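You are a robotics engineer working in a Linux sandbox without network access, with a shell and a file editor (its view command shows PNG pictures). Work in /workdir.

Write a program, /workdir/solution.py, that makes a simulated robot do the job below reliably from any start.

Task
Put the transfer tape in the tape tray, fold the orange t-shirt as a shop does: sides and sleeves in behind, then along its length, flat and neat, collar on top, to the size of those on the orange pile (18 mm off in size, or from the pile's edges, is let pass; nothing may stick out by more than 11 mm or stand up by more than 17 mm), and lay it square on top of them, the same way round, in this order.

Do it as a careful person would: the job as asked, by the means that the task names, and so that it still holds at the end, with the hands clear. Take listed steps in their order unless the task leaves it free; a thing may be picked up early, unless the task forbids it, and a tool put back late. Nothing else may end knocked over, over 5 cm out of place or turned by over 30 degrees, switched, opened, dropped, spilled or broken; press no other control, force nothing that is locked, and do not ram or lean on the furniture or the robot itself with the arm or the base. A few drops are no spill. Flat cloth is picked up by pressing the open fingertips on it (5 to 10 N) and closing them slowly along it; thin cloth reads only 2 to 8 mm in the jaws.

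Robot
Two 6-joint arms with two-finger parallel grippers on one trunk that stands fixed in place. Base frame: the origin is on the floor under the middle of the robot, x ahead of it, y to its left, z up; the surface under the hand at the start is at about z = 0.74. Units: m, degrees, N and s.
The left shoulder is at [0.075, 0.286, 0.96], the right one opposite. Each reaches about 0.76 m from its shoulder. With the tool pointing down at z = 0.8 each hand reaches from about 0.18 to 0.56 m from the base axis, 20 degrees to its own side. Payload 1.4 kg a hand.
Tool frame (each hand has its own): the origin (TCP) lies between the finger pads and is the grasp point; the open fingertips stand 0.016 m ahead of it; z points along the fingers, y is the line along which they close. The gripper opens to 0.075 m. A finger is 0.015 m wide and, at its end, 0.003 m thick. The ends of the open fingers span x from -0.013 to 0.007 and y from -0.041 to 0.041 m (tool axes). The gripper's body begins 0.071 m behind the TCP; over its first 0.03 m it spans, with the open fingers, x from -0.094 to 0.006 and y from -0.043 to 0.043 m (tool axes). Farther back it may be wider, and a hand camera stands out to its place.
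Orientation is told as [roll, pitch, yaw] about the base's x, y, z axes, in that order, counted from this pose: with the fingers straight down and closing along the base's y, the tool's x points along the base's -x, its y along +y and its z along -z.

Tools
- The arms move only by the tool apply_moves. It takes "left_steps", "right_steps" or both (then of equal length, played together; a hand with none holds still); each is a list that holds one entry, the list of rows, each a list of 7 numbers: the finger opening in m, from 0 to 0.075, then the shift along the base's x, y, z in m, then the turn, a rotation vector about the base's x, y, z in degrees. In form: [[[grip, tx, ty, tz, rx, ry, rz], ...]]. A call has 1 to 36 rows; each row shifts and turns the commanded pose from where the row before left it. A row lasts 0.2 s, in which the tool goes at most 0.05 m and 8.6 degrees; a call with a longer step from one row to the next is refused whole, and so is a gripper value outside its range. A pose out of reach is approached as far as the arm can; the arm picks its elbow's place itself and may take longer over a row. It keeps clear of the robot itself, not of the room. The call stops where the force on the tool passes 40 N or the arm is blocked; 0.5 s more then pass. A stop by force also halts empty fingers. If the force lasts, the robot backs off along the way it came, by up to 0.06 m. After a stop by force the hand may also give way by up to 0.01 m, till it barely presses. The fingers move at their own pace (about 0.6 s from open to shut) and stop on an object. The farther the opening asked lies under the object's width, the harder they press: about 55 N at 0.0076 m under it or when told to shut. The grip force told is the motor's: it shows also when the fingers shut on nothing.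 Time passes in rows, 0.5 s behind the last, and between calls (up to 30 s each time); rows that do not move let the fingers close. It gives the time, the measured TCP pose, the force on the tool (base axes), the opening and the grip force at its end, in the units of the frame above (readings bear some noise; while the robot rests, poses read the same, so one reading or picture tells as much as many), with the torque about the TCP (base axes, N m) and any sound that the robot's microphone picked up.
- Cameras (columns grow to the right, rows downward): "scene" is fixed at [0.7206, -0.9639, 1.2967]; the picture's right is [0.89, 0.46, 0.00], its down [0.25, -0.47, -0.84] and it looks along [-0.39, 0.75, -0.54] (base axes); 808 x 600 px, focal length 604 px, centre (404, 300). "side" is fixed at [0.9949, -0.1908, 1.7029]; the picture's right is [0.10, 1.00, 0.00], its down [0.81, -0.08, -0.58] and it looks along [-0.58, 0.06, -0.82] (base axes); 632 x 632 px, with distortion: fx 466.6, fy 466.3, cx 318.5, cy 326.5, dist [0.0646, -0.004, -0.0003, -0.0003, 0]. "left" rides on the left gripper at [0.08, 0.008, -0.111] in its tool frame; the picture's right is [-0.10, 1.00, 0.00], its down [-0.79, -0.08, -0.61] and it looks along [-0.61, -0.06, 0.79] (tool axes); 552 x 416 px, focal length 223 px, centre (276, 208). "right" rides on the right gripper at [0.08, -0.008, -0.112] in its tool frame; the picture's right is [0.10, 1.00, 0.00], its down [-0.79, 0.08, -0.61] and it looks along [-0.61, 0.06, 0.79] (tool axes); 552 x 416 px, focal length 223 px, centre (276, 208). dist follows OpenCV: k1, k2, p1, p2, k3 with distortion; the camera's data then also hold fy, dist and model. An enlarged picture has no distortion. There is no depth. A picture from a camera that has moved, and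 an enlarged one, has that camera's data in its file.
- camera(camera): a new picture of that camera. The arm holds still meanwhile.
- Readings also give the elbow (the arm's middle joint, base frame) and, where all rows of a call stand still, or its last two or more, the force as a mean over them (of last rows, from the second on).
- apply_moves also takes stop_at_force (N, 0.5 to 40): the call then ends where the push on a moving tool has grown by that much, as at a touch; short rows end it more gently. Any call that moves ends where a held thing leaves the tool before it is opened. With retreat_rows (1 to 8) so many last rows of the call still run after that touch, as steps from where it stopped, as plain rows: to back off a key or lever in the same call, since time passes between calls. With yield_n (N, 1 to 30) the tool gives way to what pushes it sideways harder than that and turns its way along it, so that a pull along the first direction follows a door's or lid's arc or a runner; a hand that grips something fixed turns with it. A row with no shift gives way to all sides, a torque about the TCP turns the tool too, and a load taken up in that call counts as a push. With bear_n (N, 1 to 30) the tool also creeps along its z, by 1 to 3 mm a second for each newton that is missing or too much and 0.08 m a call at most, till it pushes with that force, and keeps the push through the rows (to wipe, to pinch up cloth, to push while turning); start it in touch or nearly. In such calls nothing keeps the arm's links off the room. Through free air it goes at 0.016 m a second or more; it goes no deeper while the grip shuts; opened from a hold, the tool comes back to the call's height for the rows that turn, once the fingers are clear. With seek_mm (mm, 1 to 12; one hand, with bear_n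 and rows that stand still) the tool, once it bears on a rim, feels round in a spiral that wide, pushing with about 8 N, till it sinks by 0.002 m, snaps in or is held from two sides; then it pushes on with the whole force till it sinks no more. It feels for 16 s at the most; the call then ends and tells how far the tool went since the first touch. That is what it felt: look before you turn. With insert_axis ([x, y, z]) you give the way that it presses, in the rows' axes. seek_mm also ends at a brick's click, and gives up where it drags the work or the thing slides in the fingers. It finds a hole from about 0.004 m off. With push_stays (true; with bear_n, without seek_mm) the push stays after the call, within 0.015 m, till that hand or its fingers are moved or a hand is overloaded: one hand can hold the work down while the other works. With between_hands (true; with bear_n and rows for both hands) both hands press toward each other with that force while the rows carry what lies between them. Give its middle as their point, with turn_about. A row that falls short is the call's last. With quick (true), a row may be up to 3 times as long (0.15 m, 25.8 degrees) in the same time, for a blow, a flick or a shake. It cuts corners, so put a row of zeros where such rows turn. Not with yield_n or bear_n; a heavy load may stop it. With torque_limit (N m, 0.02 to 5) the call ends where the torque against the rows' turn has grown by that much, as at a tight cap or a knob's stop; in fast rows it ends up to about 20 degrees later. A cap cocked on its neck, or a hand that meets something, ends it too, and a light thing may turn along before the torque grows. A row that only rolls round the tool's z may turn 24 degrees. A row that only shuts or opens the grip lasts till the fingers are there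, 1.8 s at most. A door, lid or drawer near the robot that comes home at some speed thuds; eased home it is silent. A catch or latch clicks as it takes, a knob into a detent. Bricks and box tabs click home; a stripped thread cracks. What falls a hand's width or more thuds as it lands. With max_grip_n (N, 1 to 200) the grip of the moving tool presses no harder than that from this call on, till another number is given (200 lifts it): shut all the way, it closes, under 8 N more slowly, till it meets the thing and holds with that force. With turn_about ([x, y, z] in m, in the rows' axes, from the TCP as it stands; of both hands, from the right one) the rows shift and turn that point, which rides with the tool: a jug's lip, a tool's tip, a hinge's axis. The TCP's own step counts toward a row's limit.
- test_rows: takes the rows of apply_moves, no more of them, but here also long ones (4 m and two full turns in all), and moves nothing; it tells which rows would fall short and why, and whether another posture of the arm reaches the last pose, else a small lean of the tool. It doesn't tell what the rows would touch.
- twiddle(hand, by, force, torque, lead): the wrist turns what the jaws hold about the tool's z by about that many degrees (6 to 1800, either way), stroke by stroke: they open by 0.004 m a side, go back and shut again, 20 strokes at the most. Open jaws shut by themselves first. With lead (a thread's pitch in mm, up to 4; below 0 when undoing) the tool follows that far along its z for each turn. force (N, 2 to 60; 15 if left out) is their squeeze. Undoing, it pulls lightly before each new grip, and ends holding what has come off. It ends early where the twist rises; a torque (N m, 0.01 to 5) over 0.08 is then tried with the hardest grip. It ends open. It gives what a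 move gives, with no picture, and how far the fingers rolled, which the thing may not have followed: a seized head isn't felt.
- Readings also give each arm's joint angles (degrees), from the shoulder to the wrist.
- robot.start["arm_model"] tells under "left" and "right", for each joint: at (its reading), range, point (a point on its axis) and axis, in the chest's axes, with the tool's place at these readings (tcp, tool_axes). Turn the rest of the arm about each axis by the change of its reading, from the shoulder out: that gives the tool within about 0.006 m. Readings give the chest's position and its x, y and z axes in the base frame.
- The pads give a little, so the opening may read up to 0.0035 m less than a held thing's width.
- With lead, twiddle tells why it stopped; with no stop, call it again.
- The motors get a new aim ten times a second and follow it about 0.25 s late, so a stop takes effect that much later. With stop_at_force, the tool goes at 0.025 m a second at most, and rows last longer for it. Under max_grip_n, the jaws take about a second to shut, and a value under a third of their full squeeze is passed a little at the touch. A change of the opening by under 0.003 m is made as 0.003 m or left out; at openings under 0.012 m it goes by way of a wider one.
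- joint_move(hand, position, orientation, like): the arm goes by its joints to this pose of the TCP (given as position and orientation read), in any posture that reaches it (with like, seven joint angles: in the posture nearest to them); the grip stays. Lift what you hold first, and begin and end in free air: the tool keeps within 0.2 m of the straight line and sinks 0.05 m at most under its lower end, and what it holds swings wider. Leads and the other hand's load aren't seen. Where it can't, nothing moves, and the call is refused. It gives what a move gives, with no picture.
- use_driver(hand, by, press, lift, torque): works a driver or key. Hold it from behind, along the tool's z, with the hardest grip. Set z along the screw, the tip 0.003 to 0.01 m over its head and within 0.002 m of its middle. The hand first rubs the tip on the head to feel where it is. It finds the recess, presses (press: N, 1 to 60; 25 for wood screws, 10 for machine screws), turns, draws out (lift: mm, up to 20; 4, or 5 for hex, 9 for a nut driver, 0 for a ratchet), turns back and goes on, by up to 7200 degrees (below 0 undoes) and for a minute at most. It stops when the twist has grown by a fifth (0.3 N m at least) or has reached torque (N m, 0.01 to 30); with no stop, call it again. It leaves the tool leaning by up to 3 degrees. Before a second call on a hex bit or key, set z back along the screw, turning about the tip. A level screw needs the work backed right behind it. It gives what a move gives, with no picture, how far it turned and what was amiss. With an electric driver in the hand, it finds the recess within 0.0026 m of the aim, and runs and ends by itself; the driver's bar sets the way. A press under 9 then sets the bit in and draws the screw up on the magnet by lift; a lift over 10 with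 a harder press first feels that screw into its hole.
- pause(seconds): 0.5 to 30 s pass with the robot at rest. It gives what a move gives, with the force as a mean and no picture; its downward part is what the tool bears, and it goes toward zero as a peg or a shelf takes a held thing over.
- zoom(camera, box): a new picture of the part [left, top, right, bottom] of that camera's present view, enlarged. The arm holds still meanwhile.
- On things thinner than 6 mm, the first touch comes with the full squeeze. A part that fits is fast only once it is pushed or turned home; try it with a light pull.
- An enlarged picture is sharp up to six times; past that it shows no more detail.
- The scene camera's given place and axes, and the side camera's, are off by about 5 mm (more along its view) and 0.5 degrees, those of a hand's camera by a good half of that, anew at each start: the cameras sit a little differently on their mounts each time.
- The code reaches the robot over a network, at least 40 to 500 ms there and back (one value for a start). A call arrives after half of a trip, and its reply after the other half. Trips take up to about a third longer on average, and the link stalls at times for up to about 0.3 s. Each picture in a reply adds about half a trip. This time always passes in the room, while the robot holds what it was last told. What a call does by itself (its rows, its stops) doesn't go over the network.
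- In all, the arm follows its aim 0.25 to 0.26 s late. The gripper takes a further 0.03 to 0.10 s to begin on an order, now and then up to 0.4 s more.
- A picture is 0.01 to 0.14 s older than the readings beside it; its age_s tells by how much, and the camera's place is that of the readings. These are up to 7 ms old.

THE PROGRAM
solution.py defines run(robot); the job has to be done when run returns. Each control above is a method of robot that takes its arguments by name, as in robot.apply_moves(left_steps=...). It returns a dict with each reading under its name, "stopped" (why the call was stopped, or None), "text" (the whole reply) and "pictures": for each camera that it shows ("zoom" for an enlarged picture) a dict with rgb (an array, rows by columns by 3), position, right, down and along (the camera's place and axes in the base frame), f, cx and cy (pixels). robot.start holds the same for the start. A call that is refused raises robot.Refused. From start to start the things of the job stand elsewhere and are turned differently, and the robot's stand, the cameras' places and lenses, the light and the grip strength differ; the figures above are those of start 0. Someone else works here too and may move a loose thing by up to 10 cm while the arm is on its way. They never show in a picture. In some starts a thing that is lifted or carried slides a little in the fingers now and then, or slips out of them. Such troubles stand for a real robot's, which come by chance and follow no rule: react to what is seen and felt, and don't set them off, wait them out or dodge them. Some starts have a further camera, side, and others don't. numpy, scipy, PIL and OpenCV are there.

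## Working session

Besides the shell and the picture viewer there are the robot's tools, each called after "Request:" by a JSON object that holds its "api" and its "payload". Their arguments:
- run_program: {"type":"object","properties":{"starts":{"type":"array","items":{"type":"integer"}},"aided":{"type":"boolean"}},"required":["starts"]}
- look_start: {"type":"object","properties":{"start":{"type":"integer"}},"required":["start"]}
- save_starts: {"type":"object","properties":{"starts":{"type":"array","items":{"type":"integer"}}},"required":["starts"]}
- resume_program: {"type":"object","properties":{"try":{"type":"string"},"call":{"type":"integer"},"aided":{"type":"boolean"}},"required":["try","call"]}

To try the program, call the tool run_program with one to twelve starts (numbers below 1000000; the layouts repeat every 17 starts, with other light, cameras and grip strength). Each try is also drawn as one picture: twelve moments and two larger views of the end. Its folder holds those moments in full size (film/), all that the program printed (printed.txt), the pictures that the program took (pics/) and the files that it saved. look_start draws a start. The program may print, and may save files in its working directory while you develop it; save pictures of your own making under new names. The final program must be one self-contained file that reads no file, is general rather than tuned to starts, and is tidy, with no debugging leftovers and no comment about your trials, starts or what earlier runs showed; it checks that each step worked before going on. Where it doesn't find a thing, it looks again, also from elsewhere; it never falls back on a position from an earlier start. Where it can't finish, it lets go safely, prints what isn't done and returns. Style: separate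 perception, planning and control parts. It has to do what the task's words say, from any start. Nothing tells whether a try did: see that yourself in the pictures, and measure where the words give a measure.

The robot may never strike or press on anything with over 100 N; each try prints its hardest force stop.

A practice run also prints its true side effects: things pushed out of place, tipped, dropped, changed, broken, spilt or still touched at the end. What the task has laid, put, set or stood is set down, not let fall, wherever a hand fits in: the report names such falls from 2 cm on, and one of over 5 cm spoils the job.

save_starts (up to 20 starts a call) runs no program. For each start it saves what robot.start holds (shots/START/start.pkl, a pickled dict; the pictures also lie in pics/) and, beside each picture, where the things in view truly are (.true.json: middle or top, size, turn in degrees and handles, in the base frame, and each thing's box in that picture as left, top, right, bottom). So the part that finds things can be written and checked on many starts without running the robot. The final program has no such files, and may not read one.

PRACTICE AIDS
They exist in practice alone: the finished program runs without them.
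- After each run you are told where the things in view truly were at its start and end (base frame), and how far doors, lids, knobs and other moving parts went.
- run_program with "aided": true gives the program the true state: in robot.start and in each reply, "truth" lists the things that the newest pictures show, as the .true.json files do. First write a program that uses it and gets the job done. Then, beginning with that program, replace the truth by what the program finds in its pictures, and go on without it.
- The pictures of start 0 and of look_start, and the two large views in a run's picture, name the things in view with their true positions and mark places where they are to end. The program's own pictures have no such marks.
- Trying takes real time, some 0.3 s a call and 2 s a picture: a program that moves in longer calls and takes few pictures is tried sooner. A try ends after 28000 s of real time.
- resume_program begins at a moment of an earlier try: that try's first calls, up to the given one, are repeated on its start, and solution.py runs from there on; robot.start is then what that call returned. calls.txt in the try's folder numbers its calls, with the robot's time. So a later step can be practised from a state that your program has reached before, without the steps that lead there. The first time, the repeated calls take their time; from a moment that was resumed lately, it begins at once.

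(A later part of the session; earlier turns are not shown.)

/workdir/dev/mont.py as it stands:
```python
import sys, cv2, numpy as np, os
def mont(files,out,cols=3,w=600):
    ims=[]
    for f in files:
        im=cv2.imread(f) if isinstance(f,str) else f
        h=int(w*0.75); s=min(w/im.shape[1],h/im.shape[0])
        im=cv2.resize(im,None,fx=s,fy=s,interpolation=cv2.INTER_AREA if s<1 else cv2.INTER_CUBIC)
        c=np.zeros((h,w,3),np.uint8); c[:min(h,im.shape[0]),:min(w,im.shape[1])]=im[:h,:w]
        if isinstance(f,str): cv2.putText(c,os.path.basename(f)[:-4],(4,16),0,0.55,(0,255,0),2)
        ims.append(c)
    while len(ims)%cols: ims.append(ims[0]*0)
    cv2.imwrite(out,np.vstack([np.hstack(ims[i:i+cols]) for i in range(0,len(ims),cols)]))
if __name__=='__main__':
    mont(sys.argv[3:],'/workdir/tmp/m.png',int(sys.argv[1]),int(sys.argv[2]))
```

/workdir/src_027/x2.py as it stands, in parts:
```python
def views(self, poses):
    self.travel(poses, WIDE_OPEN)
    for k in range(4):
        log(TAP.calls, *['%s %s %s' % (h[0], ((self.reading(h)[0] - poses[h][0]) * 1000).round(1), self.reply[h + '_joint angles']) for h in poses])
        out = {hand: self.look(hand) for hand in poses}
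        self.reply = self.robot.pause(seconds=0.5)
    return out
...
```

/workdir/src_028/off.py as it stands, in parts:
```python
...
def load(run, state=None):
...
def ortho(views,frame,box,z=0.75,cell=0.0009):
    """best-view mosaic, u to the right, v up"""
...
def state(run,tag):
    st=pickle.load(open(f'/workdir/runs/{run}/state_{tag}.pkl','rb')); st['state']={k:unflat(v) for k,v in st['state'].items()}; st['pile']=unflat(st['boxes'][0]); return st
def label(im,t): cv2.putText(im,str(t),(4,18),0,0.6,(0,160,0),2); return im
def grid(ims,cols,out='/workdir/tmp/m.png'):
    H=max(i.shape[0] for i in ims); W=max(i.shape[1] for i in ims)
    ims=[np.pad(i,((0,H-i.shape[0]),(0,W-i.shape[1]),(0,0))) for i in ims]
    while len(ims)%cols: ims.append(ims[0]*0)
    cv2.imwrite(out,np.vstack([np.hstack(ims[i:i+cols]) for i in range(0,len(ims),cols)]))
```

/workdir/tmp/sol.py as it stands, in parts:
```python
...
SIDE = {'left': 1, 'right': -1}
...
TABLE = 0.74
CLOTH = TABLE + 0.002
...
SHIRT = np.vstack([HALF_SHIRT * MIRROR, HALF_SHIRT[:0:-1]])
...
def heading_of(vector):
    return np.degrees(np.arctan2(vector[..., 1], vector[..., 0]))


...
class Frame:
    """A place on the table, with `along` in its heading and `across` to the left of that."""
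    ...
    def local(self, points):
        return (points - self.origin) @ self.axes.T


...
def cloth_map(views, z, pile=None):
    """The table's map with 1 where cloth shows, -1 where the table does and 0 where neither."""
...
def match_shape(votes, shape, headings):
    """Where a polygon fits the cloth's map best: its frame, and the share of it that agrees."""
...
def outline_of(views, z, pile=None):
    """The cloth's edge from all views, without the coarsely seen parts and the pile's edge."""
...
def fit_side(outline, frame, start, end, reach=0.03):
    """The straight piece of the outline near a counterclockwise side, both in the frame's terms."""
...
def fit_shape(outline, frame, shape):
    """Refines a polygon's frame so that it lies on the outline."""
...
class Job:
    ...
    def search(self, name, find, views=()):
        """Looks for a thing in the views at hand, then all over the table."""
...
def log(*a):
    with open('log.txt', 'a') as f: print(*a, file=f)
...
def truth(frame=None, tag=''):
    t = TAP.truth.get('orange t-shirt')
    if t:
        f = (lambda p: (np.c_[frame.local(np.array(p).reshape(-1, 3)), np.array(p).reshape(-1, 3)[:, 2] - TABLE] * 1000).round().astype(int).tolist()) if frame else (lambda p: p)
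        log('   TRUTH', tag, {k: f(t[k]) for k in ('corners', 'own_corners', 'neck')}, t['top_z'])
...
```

View /workdir/tmp/m.png

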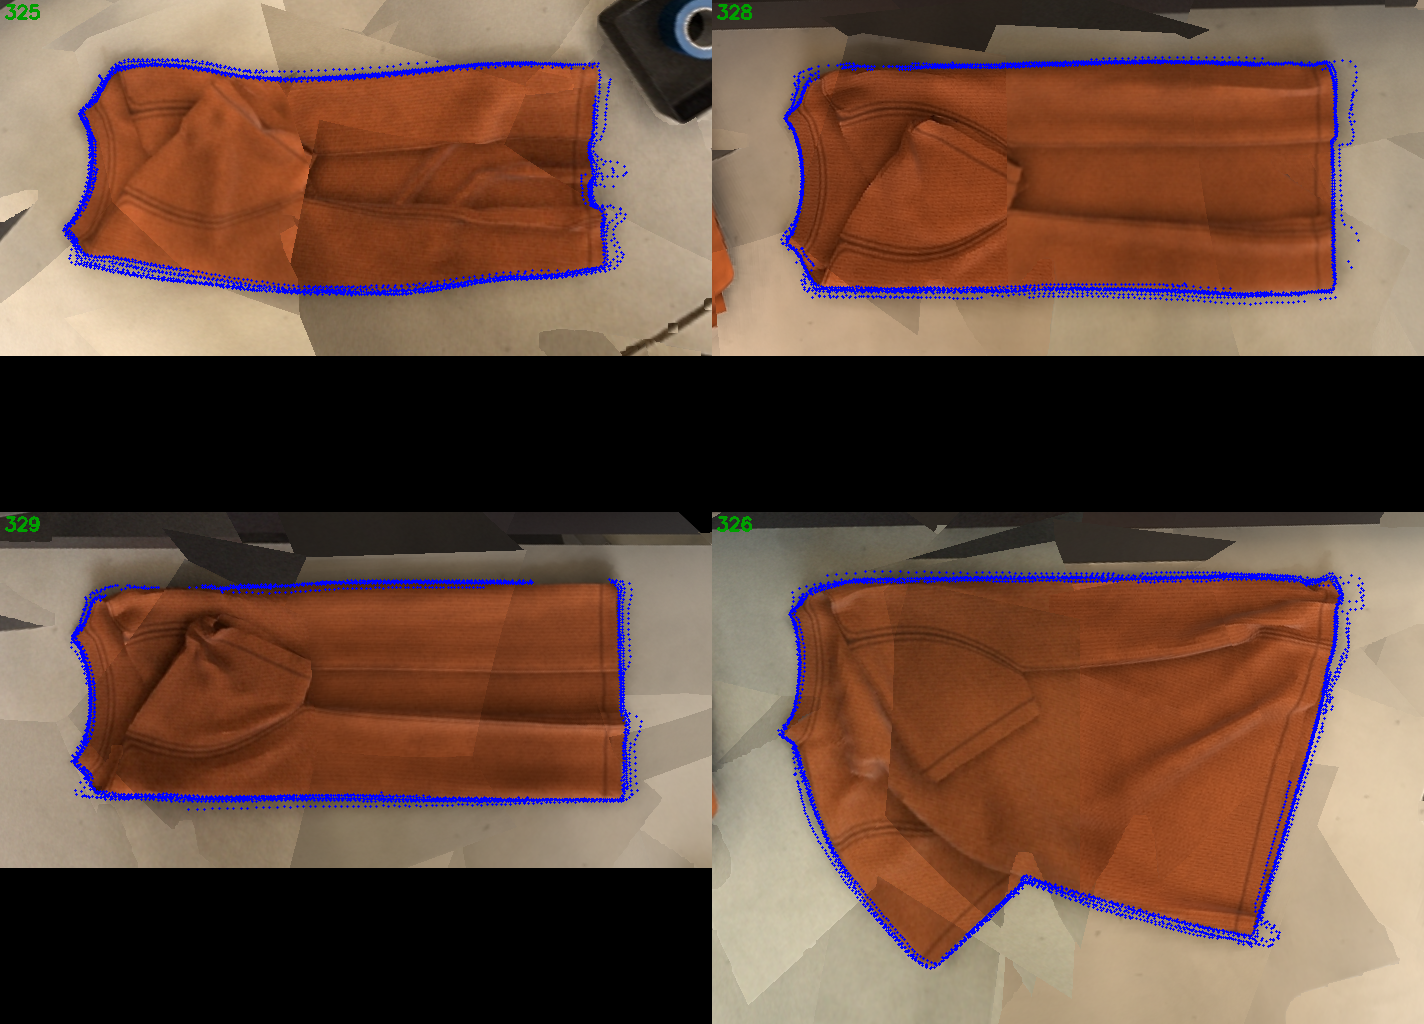

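```bash
cd /workdir; sed -n '/CHECKPOINT put_tape/,/CHECKPOINT fold_first/p' runs/031_start326/log.txt | cut -c1-250; sed -n '/CHECKPOINT put_tape/,/CHECKPOINT fold_first/p' runs/031_start325/log.txt | cut -c1-250; ls runs/031_start326 runs/031_start326/film; for s in 324 327 331 332 333 335; do echo "=== $s"; grep -E "^strip|^packet|ONPILE|on pile \[|MISHAP|tug at|Trouble|unsettled|sleeve yaw|flipped" runs/031_start$s/log.txt | cut -c1-200; done
```

```text
== CHECKPOINT put_tape_away call 98 t=129 rt=299
   plan 0.02 [ 7.  9.  0.  6. 11.  0.]
   lies_at 21 2377
   unsettled [12.8 -3.5 16.1] [ 0.7 -0.2 -0.7]
   MISHAP a hand does not get to its place
   seen [0.2028 0.0646 0.742 ] -3.1039994330141214 0.8311985
   plan 0.02 [ 7.  9.  0.  6. 11.  0.]
   over [-1.1  1.5  6.7] [-1.6 -1.4  8.8]
   bear [-0.2  1.7  3.8] [-0.4  0.   0.1]
   slid [10.7  1.5 -0.1] [-2.  -3.5  1.8]
   seen [ 0.4081 -0.2014  0.742 ] 92.00000000000001 0.8262306
slid to [ 0.4111 -0.1069  0.742 ] 95.00000000000001 off [-0.0084  0.0117  0.    ] -3.2604034143322878
   plan 0.10 [ 4. 46.  3. 14. 48.  3.]
   lies_at 2 3845
   over [-0.5  0.   9. ] [-1.2 -0.4  8.5]
   bear [-0.7  0.4  1.2] [1.1 0.6 0.3]
   shut [1.4 0.8 1.1] [2.  0.4 0.2] [0.0022, 0.0029]
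   lift [-4.4  1.8  6.8] [-2.7 -2.4  6.9] [0.0022, 0.0026]
   carried [ 3.3 -3.2  8.8] [-0.1  4.  -0.8] [0.0019, 0.0026]
   carried [ 3.1  4.  -2.3] [ 6.8 -0.4  7.4] [0.0017, 0.0026]
== CHECKPOINT fold_first_side call 151 t=217 rt=1045
== CHECKPOINT put_tape_away call 106 t=167 rt=326
   plan 0.03 [13. 17.  0.  4.  6.  0.]
   NOTE 107 ["left hand out of reach, approached as far as the arm can: row 16 (row 16: the arm can't take that pose from this posture; short by 0.012 m and 1.0 degrees)"]
   lies_at 19 2237
   unsettled [ 6.2 -3.8 13.1] [-0.   0.3 -0.9]
   over [1.  0.  8.6] [-0.  -1.1 10.4]
   bear [ 3.1 -1.   1.7] [-0.5  0.1 -0.3]
   slid [ 9.3 -1.1  0.2] [-3.4 -3.9  1.7]
   seen [ 0.4121 -0.3054  0.742 ] 91.99999999999999 0.8112592
slid to [ 0.4111 -0.2069  0.742 ] 94.99999999999999 off [-0.0061  0.0094  0.    ] -3.6827986415498373
   plan 0.10 [14. 48.  3.  4. 46.  3.]
   lies_at 2 4014
   over [-0.4  0.3  8.8] [-1.  -0.4  7.9]
   bear [ 1.2 -0.1 -1.4] [ 0.9 -0.2 -0.3]
   shut [ 2.4  0.4 -1.4] [ 3.8 -0.7 -0.1] [0.0035, 0.0035]
   lift [-3.2  0.6  8. ] [-1.4 -1.7  9.9] [0.0034, 0.0035]
   carried [ 0.  -5.   9.3] [-4.1  2.4 -5. ] [0.0032, 0.0034]
   carried [ 6.1  3.  -2.7] [7.6 0.7 9.2] [0.003, 0.0032]
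== CHECKPOINT fold_first_side call 143 t=240 rt=1134
runs/031_start326:
calls.txt
film
film.png
log.txt
pics
printed.txt
seen.pkl
solution.py
state_fold_first_side.pkl
state_put_tape_away.pkl
state_survey.pkl

runs/031_start326/film:
00_0s.png
01_17s.png
02_32s.png
03_49s.png
04_69s.png
05_88s.png
06_107s.png
07_127s.png
08_152s.png
09_180s.png
10_217s.png
11_248s.png
=== 324
flipped [ 0.2841 -0.2857  0.742 ] 90.39608189738448 near [0.     0.0979] 91.00381941384396 hem [ 0.4815 -0.1803] sleeve [ 0.1005 -0.2847]
   sleeve yaw 0
strip [ 0.2965 -0.2841  0.742 ] 90.52448960938304 width 0.2038 {'left': array([0.0078, 0.0873]), 'right': array([ 0.0062, -0.0843])}
strip [ 0.2956 -0.1852  0.742 ] 48.77961379535577 width 0.2037 {'left': array([0.0079, 0.0867]), 'right': array([ 0.0063, -0.0831])}
packet [ 0.3852 -0.1159  0.742 ] 53.557610859325166 turned -0.18549354773677607 [0.2429 0.2246 0.765 ]
packet [ 0.5152 -0.1736  0.742 ] 40.7511171772278 turned 5.6972421108270055 [0.2418 0.2248 0.765 ]
on pile [  4.  -20.7 -21.4]
   ONPILE mid [12, -15] -6.5 ADCB [[-118, -101], [115, -123], [139, 72], [-87, 93]] neck [107, -41] 0.815 pile seen [-3, -6] 0.1
   tug at [0.139  0.0557] by [-0.015   0.0377] leaves 0.0114
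   MISHAP the cloth cannot be pinched up
   tug at [0.1293 0.0491] by [-0.0135  0.0367] leaves 0.0106
   MISHAP the cloth cannot be pinched up
   tug at [0.1254 0.0434] by [-0.0115  0.0351] leaves 0.0103
on pile [  4.1 -19.5 -20. ]
   ONPILE mid [12, -10] -4.0 ADCB [[-114, -100], [119, -119], [128, 88], [-87, 93]] neck [109, -33] 0.814 pile seen [-2, -5] 0.1
   tug at [0.1277 0.075 ] by [-0.0193  0.0341] leaves 0.0099
   MISHAP the cloth cannot be pinched up
   tug at [0.1181 0.0683] by [-0.0145  0.0332] leaves 0.0093
   MISHAP the cloth cannot be pinched up
   tug at [0.1156 0.0659] by [-0.0141  0.0333] leaves 0.0092
   MISHAP the cloth cannot be pinched up
   tug at [0.1125 0.0623] by [-0.0131  0.0325] leaves 0.0090
on pile [  6.8 -14.6  -7.4]
   ONPILE mid [12, -10] -3.5 ADCB [[-109, -100], [118, -122], [126, 91], [-89, 92]] neck [113, -12] 0.817 pile seen [0, -5] -0.9
   tug at [-0.0964  0.0771] by [-0.0197  0.0038] leaves 0.0094
on pile [ 0.2 -6.3 -3. ]
   ONPILE mid [2, -6] -1.6 ADCB [[-116, -100], [117, -119], [122, 98], [-113, 96]] neck [96, 2] 0.813 pile seen [0, -5] -0.9
=== 327
flipped [ 0.276  -0.2552  0.742 ] 89.37613197832542 near [0.     0.0978] 89.64222332906559 hem [ 0.4855 -0.1835] sleeve [ 0.1044 -0.2814]
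   sleeve yaw 0
strip [ 0.2759 -0.2536  0.742 ] 88.68609766258163 width 0.1858 {'left': array([0.0077, 0.0791]), 'right': array([-0.0033, -0.0757])}
strip [ 0.2975 -0.1711  0.742 ] 49.188084129799904 width 0.1859 {'left': array([0.0072, 0.0773]), 'right': array([-0.0029, -0.0738])}
   unsettled [-0.1 -0.   0.4] [-7.5 -2.6 -7. ]
packet [ 0.4015 -0.0735  0.742 ] 57.070558496968175 turned 3.7786593816831413 [0.2346 0.1969 0.765 ]
packet [ 0.4832 -0.1672  0.742 ] 48.67528445850019 turned 1.591642207951537 [0.2303 0.1948 0.765 ]
on pile [ 1.1 -7.6  6.9]
   ONPILE mid [-10, -6] 4.6 ADCB [[-106, -105], [101, -98], [95, 104], [-128, 75]] neck [99, -21] 0.819 pile seen [-8, -3] 0.1
   tug at [-0.1185  0.0578] by [-0.0024  0.0122] leaves 0.0034
on pile [-6.6 -1.9  3.8]
   ONPILE mid [-10, 1] 4.5 ADCB [[-115, -99], [107, -84], [95, 104], [-129, 83]] neck [90, -7] 0.816 pile seen [-8, -3] 0.1
   tug at [0.1013 0.0864] by [ 0.0048 -0.0016] leaves 0.0015
on pile [ 2.3  2.7 -0.4]
   ONPILE mid [-4, 3] 1.5 ADCB [[-113, -92], [107, -87], [108, 101], [-119, 91]] neck [96, -11] 0.816 pile seen [-8, -3] 0.1
=== 331
flipped [ 0.2757 -0.1823  0.742 ] 88.93442722868096 near [0.     0.0986] 89.31101865348447 hem [ 0.4826 -0.1828] sleeve [ 0.101  -0.2834]
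   sleeve yaw 0
   unsettled [-1.1 -0.8 -0.9] [-0.9 -2.6 -5.9]
strip [ 0.28   -0.1807  0.742 ] 87.98986936024033 width 0.2003 {'left': array([0.0076, 0.0816]), 'right': array([ 0.0058, -0.0805])}
strip [ 0.2946 -0.1084  0.742 ] 48.86750757433572 width 0.2004 {'left': array([0.011 , 0.0824]), 'right': array([ 0.0045, -0.0768])}
packet [ 0.3982 -0.0329  0.742 ] 59.88779157929096 turned 10.315785169155944 [0.2378 0.2199 0.765 ]
packet [0.4258 0.0109 0.742 ] 54.65187520193908 turned 2.5668468485302185 [0.2365 0.2196 0.765 ]
on pile [  9.9 -12.6 -18.9]
   ONPILE mid [16, -11] -5.0 ADCB [[-99, -102], [110, -119], [134, 81], [-82, 96]] neck [114, -43] 0.826 pile seen [-1, -3] 1.1
   tug at [-0.0879  0.0837] by [-0.0297 -0.0012] leaves 0.0105
on pile [ -2.   -5.6 -15.1]
   ONPILE mid [8, -7] -2.6 ADCB [[-101, -101], [110, -117], [127, 89], [-106, 100]] neck [100, -19] 0.818 pile seen [-1, -3] 1.1
   tug at [0.1309 0.0704] by [-0.0102  0.0214] leaves 0.0034
   MISHAP the cloth cannot be pinched up
   tug at [0.1196 0.0688] by [-0.0111  0.0226] leaves 0.0027
on pile [  4.2  -2.5 -12.6]
   ONPILE mid [12, -4] -3.3 ADCB [[-100, -99], [114, -117], [127, 94], [-94, 105]] neck [106, -19] 0.817 pile seen [1, -3] 0.1
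   tug at [-0.0991  0.0901] by [-0.0182 -0.007 ] leaves 0.0061
on pile [-4.3 -2.1 -6.4]
   ONPILE mid [3, -5] 1.0 ADCB [[-101, -98], [114, -112], [117, 101], [-120, 88]] neck [95, -5] 0.819 pile seen [1, -3] 0.1
=== 332
   unsettled [1.4 3.9 4.8]
flipped [ 0.2797 -0.1729  0.742 ] 89.76952430065207 near [0.     0.0974] 89.55552717956473 hem [ 0.4824 -0.1817] sleeve [ 0.1017 -0.284 ]
   sleeve yaw -5
strip [ 0.2904 -0.1716  0.742 ] 91.37215053938468 width 0.1763 {'left': array([0.0054, 0.0792]), 'right': array([-0.0023, -0.0739])}
strip [ 0.2947 -0.0947  0.742 ] 49.269963642243226 width 0.1763 {'left': array([0.0078, 0.0789]), 'right': array([-0.0028, -0.072 ])}
packet [0.3965 0.014  0.742 ] 61.19295571541065 turned 13.717632280740709 [0.2566 0.1949 0.765 ]
packet [0.5169 0.0217 0.742 ] 47.572426156793796 turned 7.050929736615132 [0.2531 0.1893 0.765 ]
on pile [  3.1 -29.9 -19.3]
   ONPILE mid [-13, -21] -5.1 ADCB [[-127, -101], [82, -118], [108, 60], [-115, 75]] neck [93, -43] 0.82 pile seen [-4, -2] 0.5
   tug at [0.1072 0.0272] by [-0.0111  0.0385] leaves 0.0161
on pile [ -0.3 -11.8  -8.2]
   ONPILE mid [-9, -8] 2.0 ADCB [[-119, -102], [103, -92], [96, 88], [-115, 75]] neck [105, -11] 0.821 pile seen [-4, -2] 0.5
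   tug at [0.0989 0.0534] by [-0.0063  0.016 ] leaves 0.0054
on pile [-0.5 -9.1 -2.4]
   ONPILE mid [-6, -3] 4.2 ADCB [[-113, -102], [108, -84], [95, 98], [-115, 75]] neck [107, 5] 0.822 pile seen [-4, -2] 0.5
   tug at [0.1079 0.0747] by [-0.0034  0.009 ] leaves 0.0056
on pile [-0.5 -7.5  2. ]
   ONPILE mid [-8, -9] 0.9 ADCB [[-110, -102], [91, -103], [101, 93], [-115, 75]] neck [112, 10] 0.823 pile seen [-4, -2] 0.5
=== 333
flipped [ 0.283  -0.2299  0.742 ] 90.4879256926677 near [0.     0.0935] 91.22136664806328 hem [ 0.4804 -0.1797] sleeve [ 0.1013 -0.2815]
   sleeve yaw 0
   MISHAP the cloth cannot be pinched up
flipped [ 0.2862 -0.2257  0.742 ] 89.69002312243809 near [0.     0.0985] 89.75725841310927 hem [ 0.4814 -0.1784] sleeve [ 0.1015 -0.28  ]
   sleeve yaw 0
   MISHAP the cloth cannot be pinched up
flipped [ 0.2883 -0.2216  0.742 ] 88.58973116536356 near [0.     0.0987] 88.42279887047442 hem [ 0.4796 -0.1737] sleeve [ 0.1003 -0.2776]
   sleeve yaw 0
strip [ 0.2928 -0.2182  0.742 ] 87.4982145032769 width 0.1963 {'left': array([0.0072, 0.0845]), 'right': array([ 0.0028, -0.0781])}
strip [ 0.2973 -0.1247  0.742 ] 49.02928212848343 width 0.1967 {'left': array([0.008 , 0.0827]), 'right': array([ 0.0065, -0.0772])}
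   MISHAP a hand does not get to its place
strip [ 0.2958 -0.1228  0.742 ] 48.57583607666186 width 0.1965 {'left': array([0.0077, 0.0814]), 'right': array([ 0.0065, -0.0787])}
packet [ 0.3807 -0.0559  0.742 ] 54.06221048791528 turned 6.611998145769455 [0.2432 0.2049 0.765 ]
packet [ 0.4647 -0.094   0.742 ] 44.94752288001311 turned 3.577400970297589 [0.2389 0.2043 0.765 ]
on pile [ 6.4 -4.4 -7.7]
   ONPILE mid [5, -1] -3.9 ADCB [[-124, -86], [119, -105], [129, 88], [-103, 97]] neck [97, -26] 0.817 pile seen [2, -8] 0.4
   tug at [-0.1045  0.0831] by [-0.016  -0.0022] leaves 0.0059
   unsettled [13.5 -4.5 55.9]
   MISHAP a hand does not get to its place
   tug at [-0.0997  0.08  ] by [-0.0169 -0.002 ] leaves 0.0058
   unsettled [ 8.2 -5.  56.1]
   MISHAP a hand does not get to its place
   tug at [-0.096   0.0769] by [-0.0172 -0.0017] leaves 0.0058
   unsettled [ 5.4 -2.  56.2]
   MISHAP a hand does not get to its place
   tug at [-0.0922  0.0738] by [-0.0171 -0.0013] leaves 0.0060
   unsettled [ 2.6 -0.6 55. ]
   MISHAP a hand does not get to its place
=== 335
flipped [ 0.2824 -0.2432  0.742 ] 89.73782735065794 near [0.     0.0986] 90.06000347878165 hem [ 0.4844 -0.1811] sleeve [ 0.103  -0.2807]
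   sleeve yaw 0
strip [ 0.287  -0.2405  0.742 ] 88.903535976229 width 0.1949 {'left': array([0.0109, 0.0813]), 'right': array([ 0.0015, -0.0791])}
strip [ 0.296  -0.1702  0.742 ] 49.51069047345959 width 0.1917 {'left': array([0.0084, 0.0795]), 'right': array([ 0.0011, -0.0757])}
packet [ 0.3785 -0.0927  0.742 ] 55.045260483630614 turned 3.282073571125281 [0.2397 0.2128 0.765 ]
packet [ 0.5466 -0.1189  0.742 ] 48.68539756159106 turned 3.807553432677139 [0.2402 0.2125 0.765 ]
on pile [2.3 3.8 9.5]
   ONPILE mid [1, 12] 4.4 ADCB [[-116, -100], [125, -76], [107, 124], [-114, 100]] neck [95, -12] 0.822 pile seen [-4, -3] 0.9
   tug at [-0.1109 -0.0859] by [-0.0142  0.0043] leaves 0.0061
on pile [0.6 2.5 6.5]
   ONPILE mid [-3, 10] 2.8 ADCB [[-124, -98], [120, -81], [106, 120], [-114, 101]] neck [84, -28] 0.822 pile seen [-4, -3] 0.9
```

```bash
cd /workdir; cat > tmp/w2.py <<'E'
import sys; sys.path.insert(0,'/workdir/src')
from off import *
ims=[]
for s in (326,325,328):
    run='031_start%d'%s; arms,views=load(run,'put_tape_away'); st=state(run,'put_tape_away'); c1=state(run,'fold_first_side')['calls']
    vs=[v for v in views if st['calls']<v.call<=c1]
    print(s,[(v.call,v.hand[0]) for v in vs])
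    vs=vs[-6:-2]
    pile=st['pile']
    frame,agr=match_shape(cloth_map(vs,CLOTH,pile),SHIRT,np.arange(60,120,3))
    outline=outline_of(vs,CLOTH+0.002,pile); sh=fit_shape(outline,frame,SHIRT)
    box=(-0.06,0.54,-0.32,0.32); cell=0.0012
    im=ortho(vs,sh,box,0.744,cell)
    P=np.c_[(SHIRT[:,0]-box[0])/cell,(box[3]-SHIRT[:,1])/cell].astype(np.int32); cv2.polylines(im,[P],True,(0,255,0),1)
    ims.append(label(im,s))
grid(ims,3)
E
python3 tmp/w2.py
```

```text
326 [(102, 'l'), (103, 'r'), (110, 'l'), (111, 'r'), (114, 'l'), (115, 'r'), (130, 'l'), (131, 'r'), (135, 'l'), (136, 'r'), (139, 'l'), (140, 'r')]
325 [(110, 'l'), (111, 'r'), (123, 'l'), (124, 'r'), (127, 'l'), (128, 'r'), (131, 'l'), (132, 'r')]
328 [(103, 'l'), (104, 'r'), (117, 'l'), (118, 'r'), (121, 'l'), (122, 'r'), (126, 'l'), (127, 'r')]
```

View /workdir/tmp/m.png

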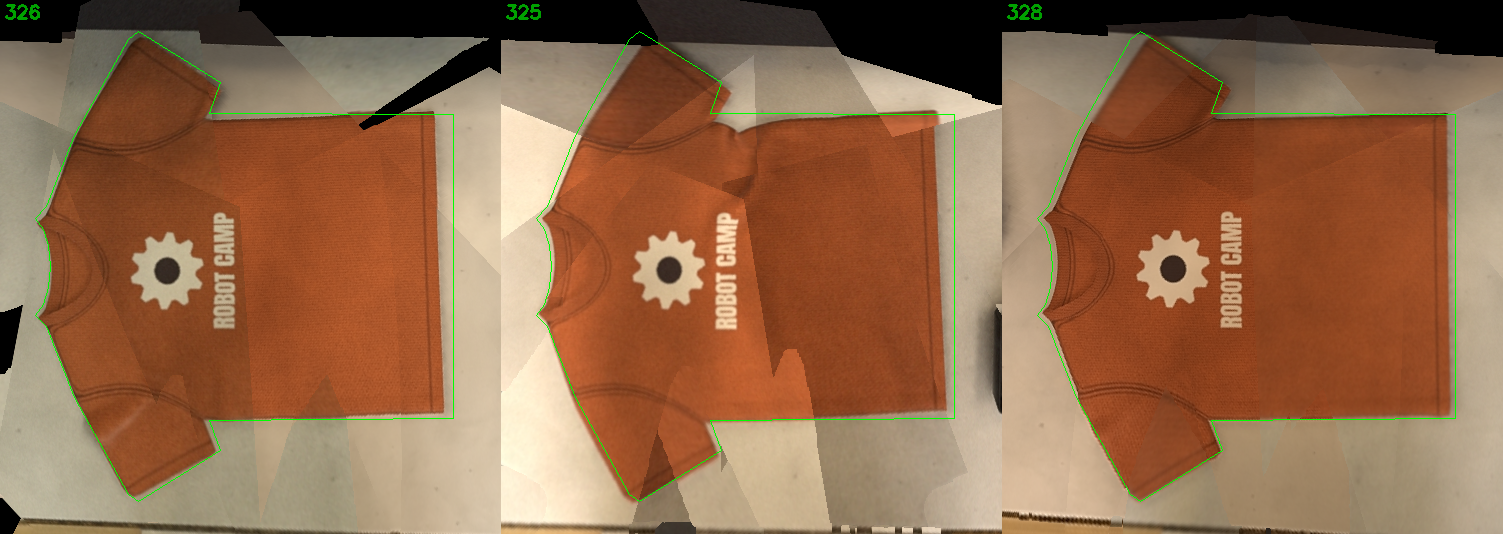

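View /workdir/runs/031_start326/film.png

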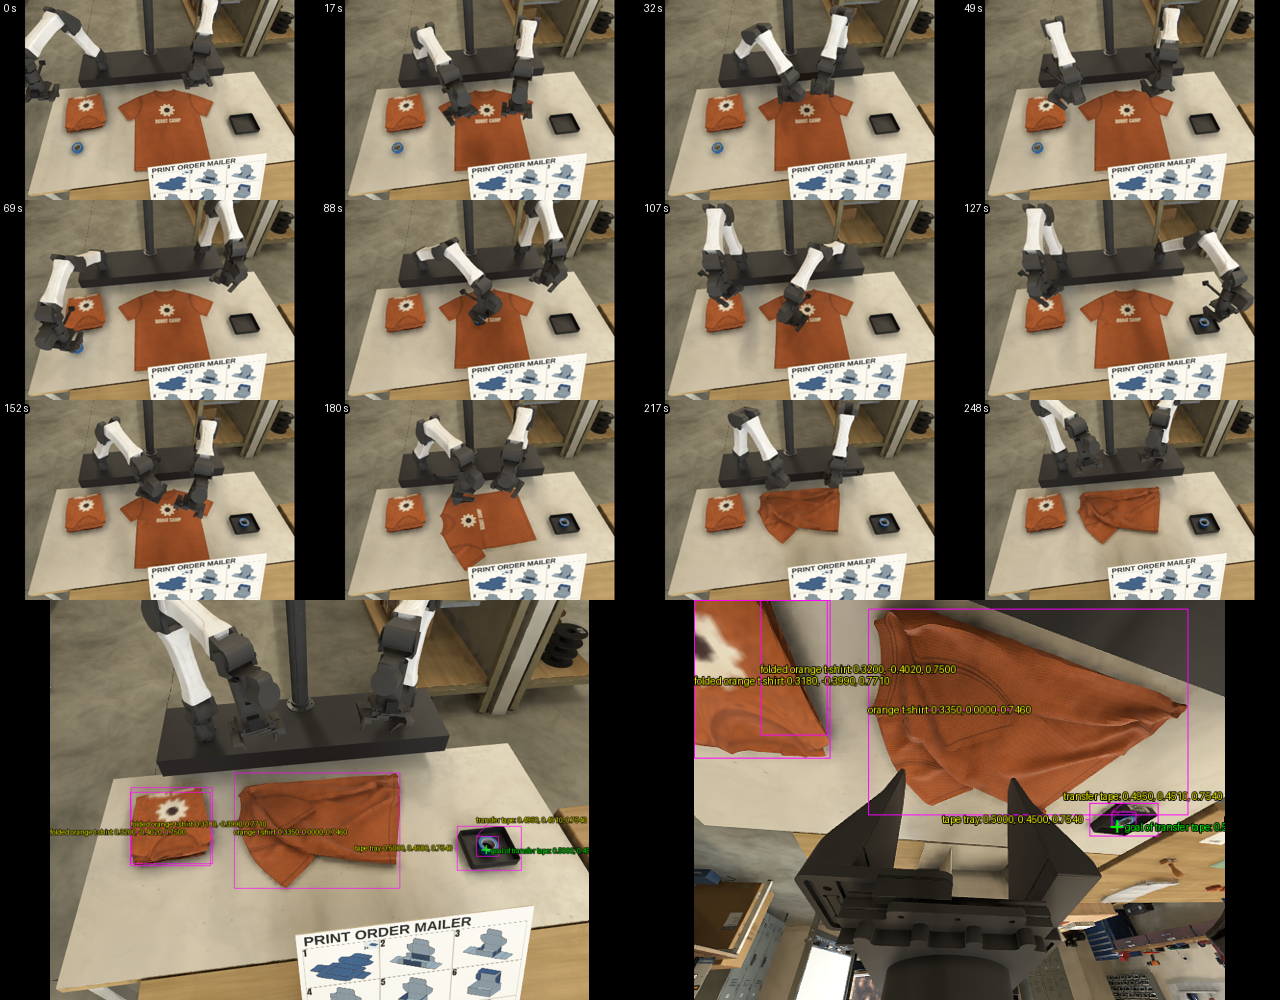

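```bash
cd /workdir; cat > tmp/w3.py <<'E'
import sys; sys.path.insert(0,'/workdir/src')
from off import *
sol.log=lambda *a:None
for s in range(324,336):
    run='031_start%d'%s; arms,views=load(run,'put_tape_away'); st=state(run,'put_tape_away'); c1=state(run,'fold_first_side')['calls']
    vs=[v for v in views if st['calls']<v.call<=c1]
    vs=vs[-6:-2]
    pile=st['pile']
    frame,agr=match_shape(cloth_map(vs,CLOTH,pile),SHIRT,np.arange(60,120,3))
    outline=outline_of(vs,CLOTH+0.002,pile); sh=fit_shape(outline,frame,SHIRT)
    t=vs[-1].truth['orange t-shirt']; t0=views[3].truth['orange t-shirt']
    r=lambda f,p:(np.c_[f.local(np.array(p).reshape(-1,3)),np.array(p).reshape(-1,3)[:,2]-TABLE]*1000).round().astype(int).tolist()
    s0=st['state']['shirt']
    hem=fit_side(outline,sh,(0.47,-0.18),(0.47,0.18))
    print(s,'before',r(s0,t0['own_corners']),r(s0,t0['neck']),'\n    after',r(sh,t['own_corners']),r(sh,t['neck']),t['top_z'],'hem seen %.0f %.1f'%(1000*hem.point[0],heading_of(hem.normal)),'agr %.2f'%agr)
E
python3 tmp/w3.py; head -3 runs/031_start326/log.txt | cut -c1-600
```

```text
324 before [[484, -181, 2], [483, 184, 3], [96, 276, 3], [98, -274, 2]] [[-1, 1, 2]] 
    after [[478, -181, 2], [475, 183, 3], [103, 273, 2], [93, -272, 3]] [[5, -2, 2]] 0.751 hem seen 476 0.1 agr 0.86
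325 before [[484, -183, 2], [485, 183, 3], [98, 274, 3], [98, -274, 3]] [[0, 0, 2]] 
    after [[476, -176, 2], [458, 187, 3], [111, 270, 2], [89, -277, 2]] [[2, 0, 2]] 0.758 hem seen 467 2.5 agr 0.81
326 before [[485, -183, 2], [486, 182, 3], [100, 275, 3], [99, -274, 3]] [[2, 0, 2]] 
    after [[473, -179, 2], [460, 185, 3], [98, 268, 2], [88, -274, 3]] [[0, -6, 2]] 0.756 hem seen 467 2.0 agr 0.82
327 before [[486, -181, 2], [485, 183, 3], [98, 273, 3], [100, -275, 3]] [[2, -1, 2]] 
    after [[482, -182, 2], [473, 182, 3], [111, 269, -1], [94, -273, 1]] [[4, -1, 2]] 0.75 hem seen 477 0.7 agr 0.85
328 before [[484, -182, 2], [485, 182, 3], [98, 275, 3], [97, -274, 3]] [[0, 1, 2]] 
    after [[477, -181, 2], [474, 183, 3], [109, 272, 2], [93, -275, 3]] [[5, 1, 2]] 0.748 hem seen 476 0.7 agr 0.85
329 before [[485, -184, 2], [484, 181, 3], [97, 273, 2], [98, -275, 3]] [[0, -1, 2]] 
    after [[479, -181, 2], [476, 183, 3], [102, 272, 0], [93, -275, 2]] [[1, 0, 2]] 0.747 hem seen 478 -0.1 agr 0.87
330 before [[485, -181, 2], [484, 183, 3], [98, 274, 3], [99, -275, 3]] [[1, -1, 2]] 
    after [[476, -184, 2], [476, 180, 3], [106, 271, 2], [93, -274, 3]] [[4, -2, 2]] 0.75 hem seen 476 -0.5 agr 0.85
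331 before [[485, -183, 2], [485, 182, 3], [99, 275, 3], [97, -274, 3]] [[1, 1, 2]] 
    after [[474, -179, 2], [462, 184, 3], [101, 269, -1], [84, -271, 3]] [[0, -3, 2]] 0.753 hem seen 467 1.9 agr 0.82
332 before [[484, -182, 2], [485, 183, 3], [98, 275, 3], [98, -273, 3]] [[0, 1, 2]] 
    after [[475, -178, 2], [463, 185, 3], [106, 270, 2], [89, -274, 3]] [[1, -2, 2]] 0.753 hem seen 469 1.9 agr 0.84
333 before [[483, -181, 2], [484, 183, 3], [98, 276, 3], [97, -273, 3]] [[0, 2, 2]] 
    after [[470, -181, 2], [463, 183, 3], [99, 271, 2], [84, -269, 3]] [[1, -3, 2]] 0.756 hem seen 466 1.4 agr 0.82
334 before [[486, -183, 2], [485, 182, 3], [99, 273, 3], [99, -275, 3]] [[1, -1, 2]] 
    after [[479, -183, 2], [472, 181, 3], [128, 271, 2], [90, -273, 2]] [[8, 5, 2]] 0.757 hem seen 476 0.9 agr 0.78
335 before [[486, -180, 2], [484, 184, 3], [98, 274, 3], [100, -274, 3]] [[2, 0, 2]] 
    after [[478, -182, 2], [474, 182, 3], [106, 269, 1], [93, -275, 3]] [[4, -3, 2]] 0.75 hem seen 475 0.1 agr 0.85
{'less': 0.003, 'taper': 0.004, 'spsi': 20, 'depth': 0.017, 'inset': 0.014, 'short': 0.03, 'top': 0.06, 'final': 40}
shirt [0.2032 0.062  0.742 ] -3.1039994330141214 [0.4 0.7 0.2 0.8 0.8 0.9 0.9 0.7 1.  0.4 0.7 0.3 0.5 0.9 0.8 1.  0.6 0.7] [[-0.8, -2.7, 1.4, -0.6, -2.9, -0.5, 0.0, 1.0, -1.9, 6.0, 1.2, 5.2, -1.5, -0.4, -4.1, 0.1, 0.3, 0.0, -8.8, -2.6, -6.1], [0.3, -3.8, 2.7, -1.0, 1.0, 1.6, 0.0, 1.6, -2.7, 5.7, 3.6, 7.9, 0.6, -3.1, -1.1, 0.2, 0.0, 0.0, -5.7, 0.0, -6.4]]
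pile [ 0.3159 -0.4006  0.742 ] 8.34180848411961 [0.2262 0.2051 0.774 ]
```

```bash
cd /workdir; cat runs/031_start326/printed.txt | head -20; grep -h -E "^   (carried|lift|shut)" /dev/null; for d in runs/028_start3* runs/031_start3*; do python3 - "$d" <<'E'
import sys,re
d=sys.argv[1]; L=open(d+'/log.txt').read().split('\n'); out=[]; cur=None
for l in L:
    m=re.match(r'   (shut|lift|carried) .*(\[[0-9., ]+\])$',l)
    if m:
        g=[round(x*1000,1) for x in eval(m.group(2))]
        if m.group(1)=='shut': cur=[g]; out.append(cur)
        else: cur.append(g)
print(d[5:], ' | '.join('/'.join('%.1f>%.1f'%(c[0][i],c[-1][i]) for i in range(len(c[0]))) for c in out[:6]))
E
done
```

```text
028_start312 2.9>2.6/3.5>3.2 | 2.9>2.9/1.9>1.9 | 3.5>3.5/3.2>2.9 | 7.0>6.4
028_start313 3.0>2.9/3.6>3.4 | 2.7>2.5/1.9>1.8 | 2.1>1.9/3.2>3.2 | 4.3>4.0
028_start314 4.2>3.4/3.6>3.4 | 2.3>2.3/2.1>2.1
028_start315 1.7>1.4/3.9>3.6
028_start316 2.9>2.6/3.4>3.4 | 3.4>3.4/1.6>1.6 | 3.1>2.9/3.1>2.9 | 5.2>4.9
028_start317 3.9>3.4/3.9>3.4
028_start318 4.3>3.8/3.1>2.5 | 2.2>2.2/2.0>2.0 | 3.1>2.7/3.2>3.1 | 4.7>4.3
028_start319 
028_start320 2.9>2.6/2.6>2.6 | 2.6>2.6/2.6>2.3
028_start321 3.2>2.9/3.4>3.2 | 2.2>2.2/3.3>3.2 | 2.5>0.8/2.9>2.9 | 1.9>1.9/3.2>3.2 | 3.9>3.3
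028_start322 4.5>3.8/3.8>3.5 | 2.6>2.6/1.9>1.6 | 3.5>3.2/3.2>2.9 | 7.4>7.0
028_start323 4.4>3.7/3.7>3.3 | 3.0>3.0/2.2>2.2 | 1.9>1.9/3.7>3.7 | 6.7>6.3
031_start324 3.5>2.9/2.9>2.6 | 3.5>3.3/2.0>2.0 | 3.3>3.1/3.3>3.3 | 6.8>6.6 | 0.0>0.0 | 0.0>0.0
031_start325 3.5>3.0/3.5>3.2 | 2.2>2.2/3.0>2.9
031_start326 2.2>1.7/2.9>2.6
031_start327 3.0>3.0/3.4>3.0 | 3.0>3.0/1.9>1.9 | 2.3>2.3/2.3>2.3 | 6.8>6.5 | 3.0>3.0 | 2.7>2.7
031_start328 3.0>2.3/3.8>3.4 | 2.3>2.3/1.9>1.9
031_start329 2.7>2.7/3.3>3.0 | 2.7>2.7/1.8>1.8
031_start330 4.0>3.6/3.4>3.2 | 2.4>2.4/2.2>2.2 | 1.8>0.0/2.5>2.5
031_start331 4.4>4.0/3.4>3.2 | 2.5>2.5/1.6>1.6 | 2.0>1.9/4.2>4.0 | 8.1>7.7 | 2.7>2.5 | 0.0>0.0
031_start332 2.9>2.6/2.9>2.6 | 3.1>3.1/1.8>1.8 | 3.9>3.6/3.1>3.1 | 6.2>6.0 | 2.6>2.6 | 5.2>4.4
031_start333 2.9>2.7/3.6>3.4 | 3.5>3.5/0.0>0.0 | 3.5>3.5/1.0>0.0 | 4.2>4.1/2.0>2.0 | 3.4>2.9/2.7>2.7 | 5.6>5.3
031_start334 3.1>3.0/2.9>2.6 | 3.0>2.0/0.0>0.0 | 3.2>3.2/2.3>2.3 | 2.7>1.6/3.1>2.9
031_start335 3.7>3.0/3.4>3.3 | 2.2>2.2/1.9>1.9 | 2.9>2.5/3.4>3.3 | 6.0>5.1 | 3.7>3.3
```

```bash
cd /workdir; grep -h NOTE runs/028_start3*/log.txt runs/031_start3*/log.txt | sed -E 's/[0-9]+(\.[0-9]+)?/N/g' | sort | uniq -c | sort -rn | cut -c1-260 | head -20; grep NOTE runs/031_start333/log.txt | cut -c1-260
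```

```text
     20    NOTE N ["right hand out of reach, approached as far as the arm can: row N (row N: the arm would meet the robot's body; short by N m and N degrees)"]
      9    NOTE N ["right hand out of reach, approached as far as the arm can: row N (row N: the arm can't take that pose from this posture; short by N m and N degrees)"]
      6    NOTE N ['right hand out of reach, approached as far as the arm can: row N (row N: the arm would meet the other arm; short by N m and N degrees)']
      5    NOTE N ['left hand out of reach, approached as far as the arm can: row N (row N: joint N at its end (N is at the shoulder); short by N m and N degrees)']
      4    NOTE N ['right hand out of reach, approached as far as the arm can: row N (row N: joint N at its end (N is at the shoulder); short by N m and N degrees)']
      3    NOTE N ['left hand out of reach, approached as far as the arm can: row N (row N: the arm would meet the other arm; short by N m and N degrees)']
      2    NOTE N ['stopped in row N (right hand): the held thing left the tool; the commanded pose is now the measured one']
      2    NOTE N ["left hand out of reach, approached as far as the arm can: row N (row N: the arm can't take that pose from this posture; short by N m and N degrees)"]
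      1    NOTE N ['the left forearm leant on something, up to N N']
      1    NOTE N ['stopped in row N (left hand): the held thing left the tool; the commanded pose is now the measured one']
      1    NOTE N ['stopped in row N (left hand): the arm was blocked; the commanded pose is now the measured one']
      1    NOTE N ['left hand out of reach, approached as far as the arm can: row N (row N: the arm would meet the other arm; short by N m and N degrees)', 'right hand out of reach, approached as far as the arm can: row N (row N: the arm would meet the other a
   NOTE 229 ['left hand out of reach, approached as far as the arm can: row 4 (row 4: the arm would meet the other arm; short by 0.017 m and 2.0 degrees)']
   NOTE 233 ['right hand out of reach, approached as far as the arm can: row 8 (row 8: the arm would meet the other arm; short by 0.01 m and 3.0 degrees)']
   NOTE 317 ["right hand out of reach, approached as far as the arm can: row 4 (row 4: the arm would meet the robot's body; short by 0.043 m and 7.0 degrees)"]
   NOTE 319 ["right hand out of reach, approached as far as the arm can: row 15 (row 15: the arm would meet the robot's body; short by 0.009 m and 7.0 degrees)"]
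   NOTE 320 ["right hand out of reach, approached as far as the arm can: row 1 (row 1: the arm would meet the robot's body; short by 0.015 m and 3.0 degrees)"]
   NOTE 321 ["right hand out of reach, approached as far as the arm can: row 1 (row 1: the arm would meet the robot's body; short by 0.015 m and 3.0 degrees)"]
   NOTE 322 ["right hand out of reach, approached as far as the arm can: row 1 (row 1: the arm would meet the robot's body; short by 0.016 m and 3.0 degrees)"]
   NOTE 332 ["right hand out of reach, approached as far as the arm can: row 4 (row 4: the arm would meet the robot's body; short by 0.034 m and 5.0 degrees)"]
   NOTE 334 ["right hand out of reach, approached as far as the arm can: row 16 (row 16: the arm would meet the robot's body; short by 0.005 m and 4.0 degrees)"]
   NOTE 335 ["right hand out of reach, approached as far as the arm can: row 1 (row 1: the arm would meet the robot's body; short by 0.015 m and 2.0 degrees)"]
   NOTE 336 ["right hand out of reach, approached as far as the arm can: row 1 (row 1: the arm would meet the robot's body; short by 0.015 m and 2.0 degrees)"]
   NOTE 337 ["right hand out of reach, approached as far as the arm can: row 1 (row 1: the arm would meet the robot's body; short by 0.015 m and 2.0 degrees)"]
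   NOTE 347 ["right hand out of reach, approached as far as the arm can: row 4 (row 4: the arm would meet the robot's body; short by 0.026 m and 4.0 degrees)"]
   NOTE 349 ["right hand out of reach, approached as far as the arm can: row 17 (row 17: the arm would meet the robot's body; short by 0.029 m and 3.0 degrees)"]
   NOTE 350 ["right hand out of reach, approached as far as the arm can: row 1 (row 1: the arm would meet the robot's body; short by 0.015 m and 1.0 degrees)"]
   NOTE 351 ["right hand out of reach, approached as far as the arm can: row 1 (row 1: the arm would meet the robot's body; short by 0.015 m and 1.0 degrees)"]
   NOTE 352 ["right hand out of reach, approached as far as the arm can: row 1 (row 1: the arm would meet the robot's body; short by 0.015 m and 1.0 degrees)"]
   NOTE 363 ["right hand out of reach, approached as far as the arm can: row 4 (row 4: the arm would meet the robot's body; short by 0.022 m and 3.0 degrees)"]
   NOTE 365 ["right hand out of reach, approached as far as the arm can: row 17 (row 17: the arm would meet the robot's body; short by 0.026 m and 3.0 degrees)"]
   NOTE 366 ["right hand out of reach, approached as far as the arm can: row 1 (row 1: the arm would meet the robot's body; short by 0.015 m and 1.0 degrees)"]
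   NOTE 367 ["right hand out of reach, approached as far as the arm can: row 1 (row 1: the arm would meet the robot's body; short by 0.014 m and 1.0 degrees)"]
   NOTE 368 ["right hand out of reach, approached as far as the arm can: row 1 (row 1: the arm would meet the robot's body; short by 0.015 m and 1.0 degrees)"]
```

```bash
cd /workdir; cat > tmp/w4.py <<'E'
import sys,re; sys.path.insert(0,'/workdir/src')
from off import *
sol.log=lambda *a:None
ims=[]
for s in (330,334,331,327,324,332,333,335):
    run='031_start%d'%s; arms,views=load(run,'fold_second_side'); st=state(run,'fold_second_side')
    L=open(f'runs/{run}/log.txt').read()
    m=[x for x in re.finditer(r"strip \[(.*?)\] (\S+) width (\S+) (.*)",L)][-1]
    fr=Frame(np.array(m.group(1).split(),float),float(m.group(2)))
    array=np.array; grips=eval(re.search(r"   hem .*(\{.*\})",L).group(1))
    i=next(i for i,v in enumerate(views) if v.call>st['calls'] and v.gap<0.01)
    box=(-0.04,0.22,-0.125,0.125); cell=0.0007
    im=ortho(views[i-6:i-2],fr,box,0.748,cell)
    for h,g in grips.items():
        d=np.array([np.cos(np.radians(-25*SIDE[h])),np.sin(np.radians(-25*SIDE[h]))])*0.015
        for p in (g+d,g-d): cv2.circle(im,(int((p[0]-box[0])/cell),int((box[3]-p[1])/cell)),4,(0,255,0),-1)
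    ims.append(label(im,'%d %.1f/%.1f'%(s,1000*views[i].gap,1000*views[i+1].gap)))
grid(ims,4)
E
python3 tmp/w4.py
```

```text
(no output)
```

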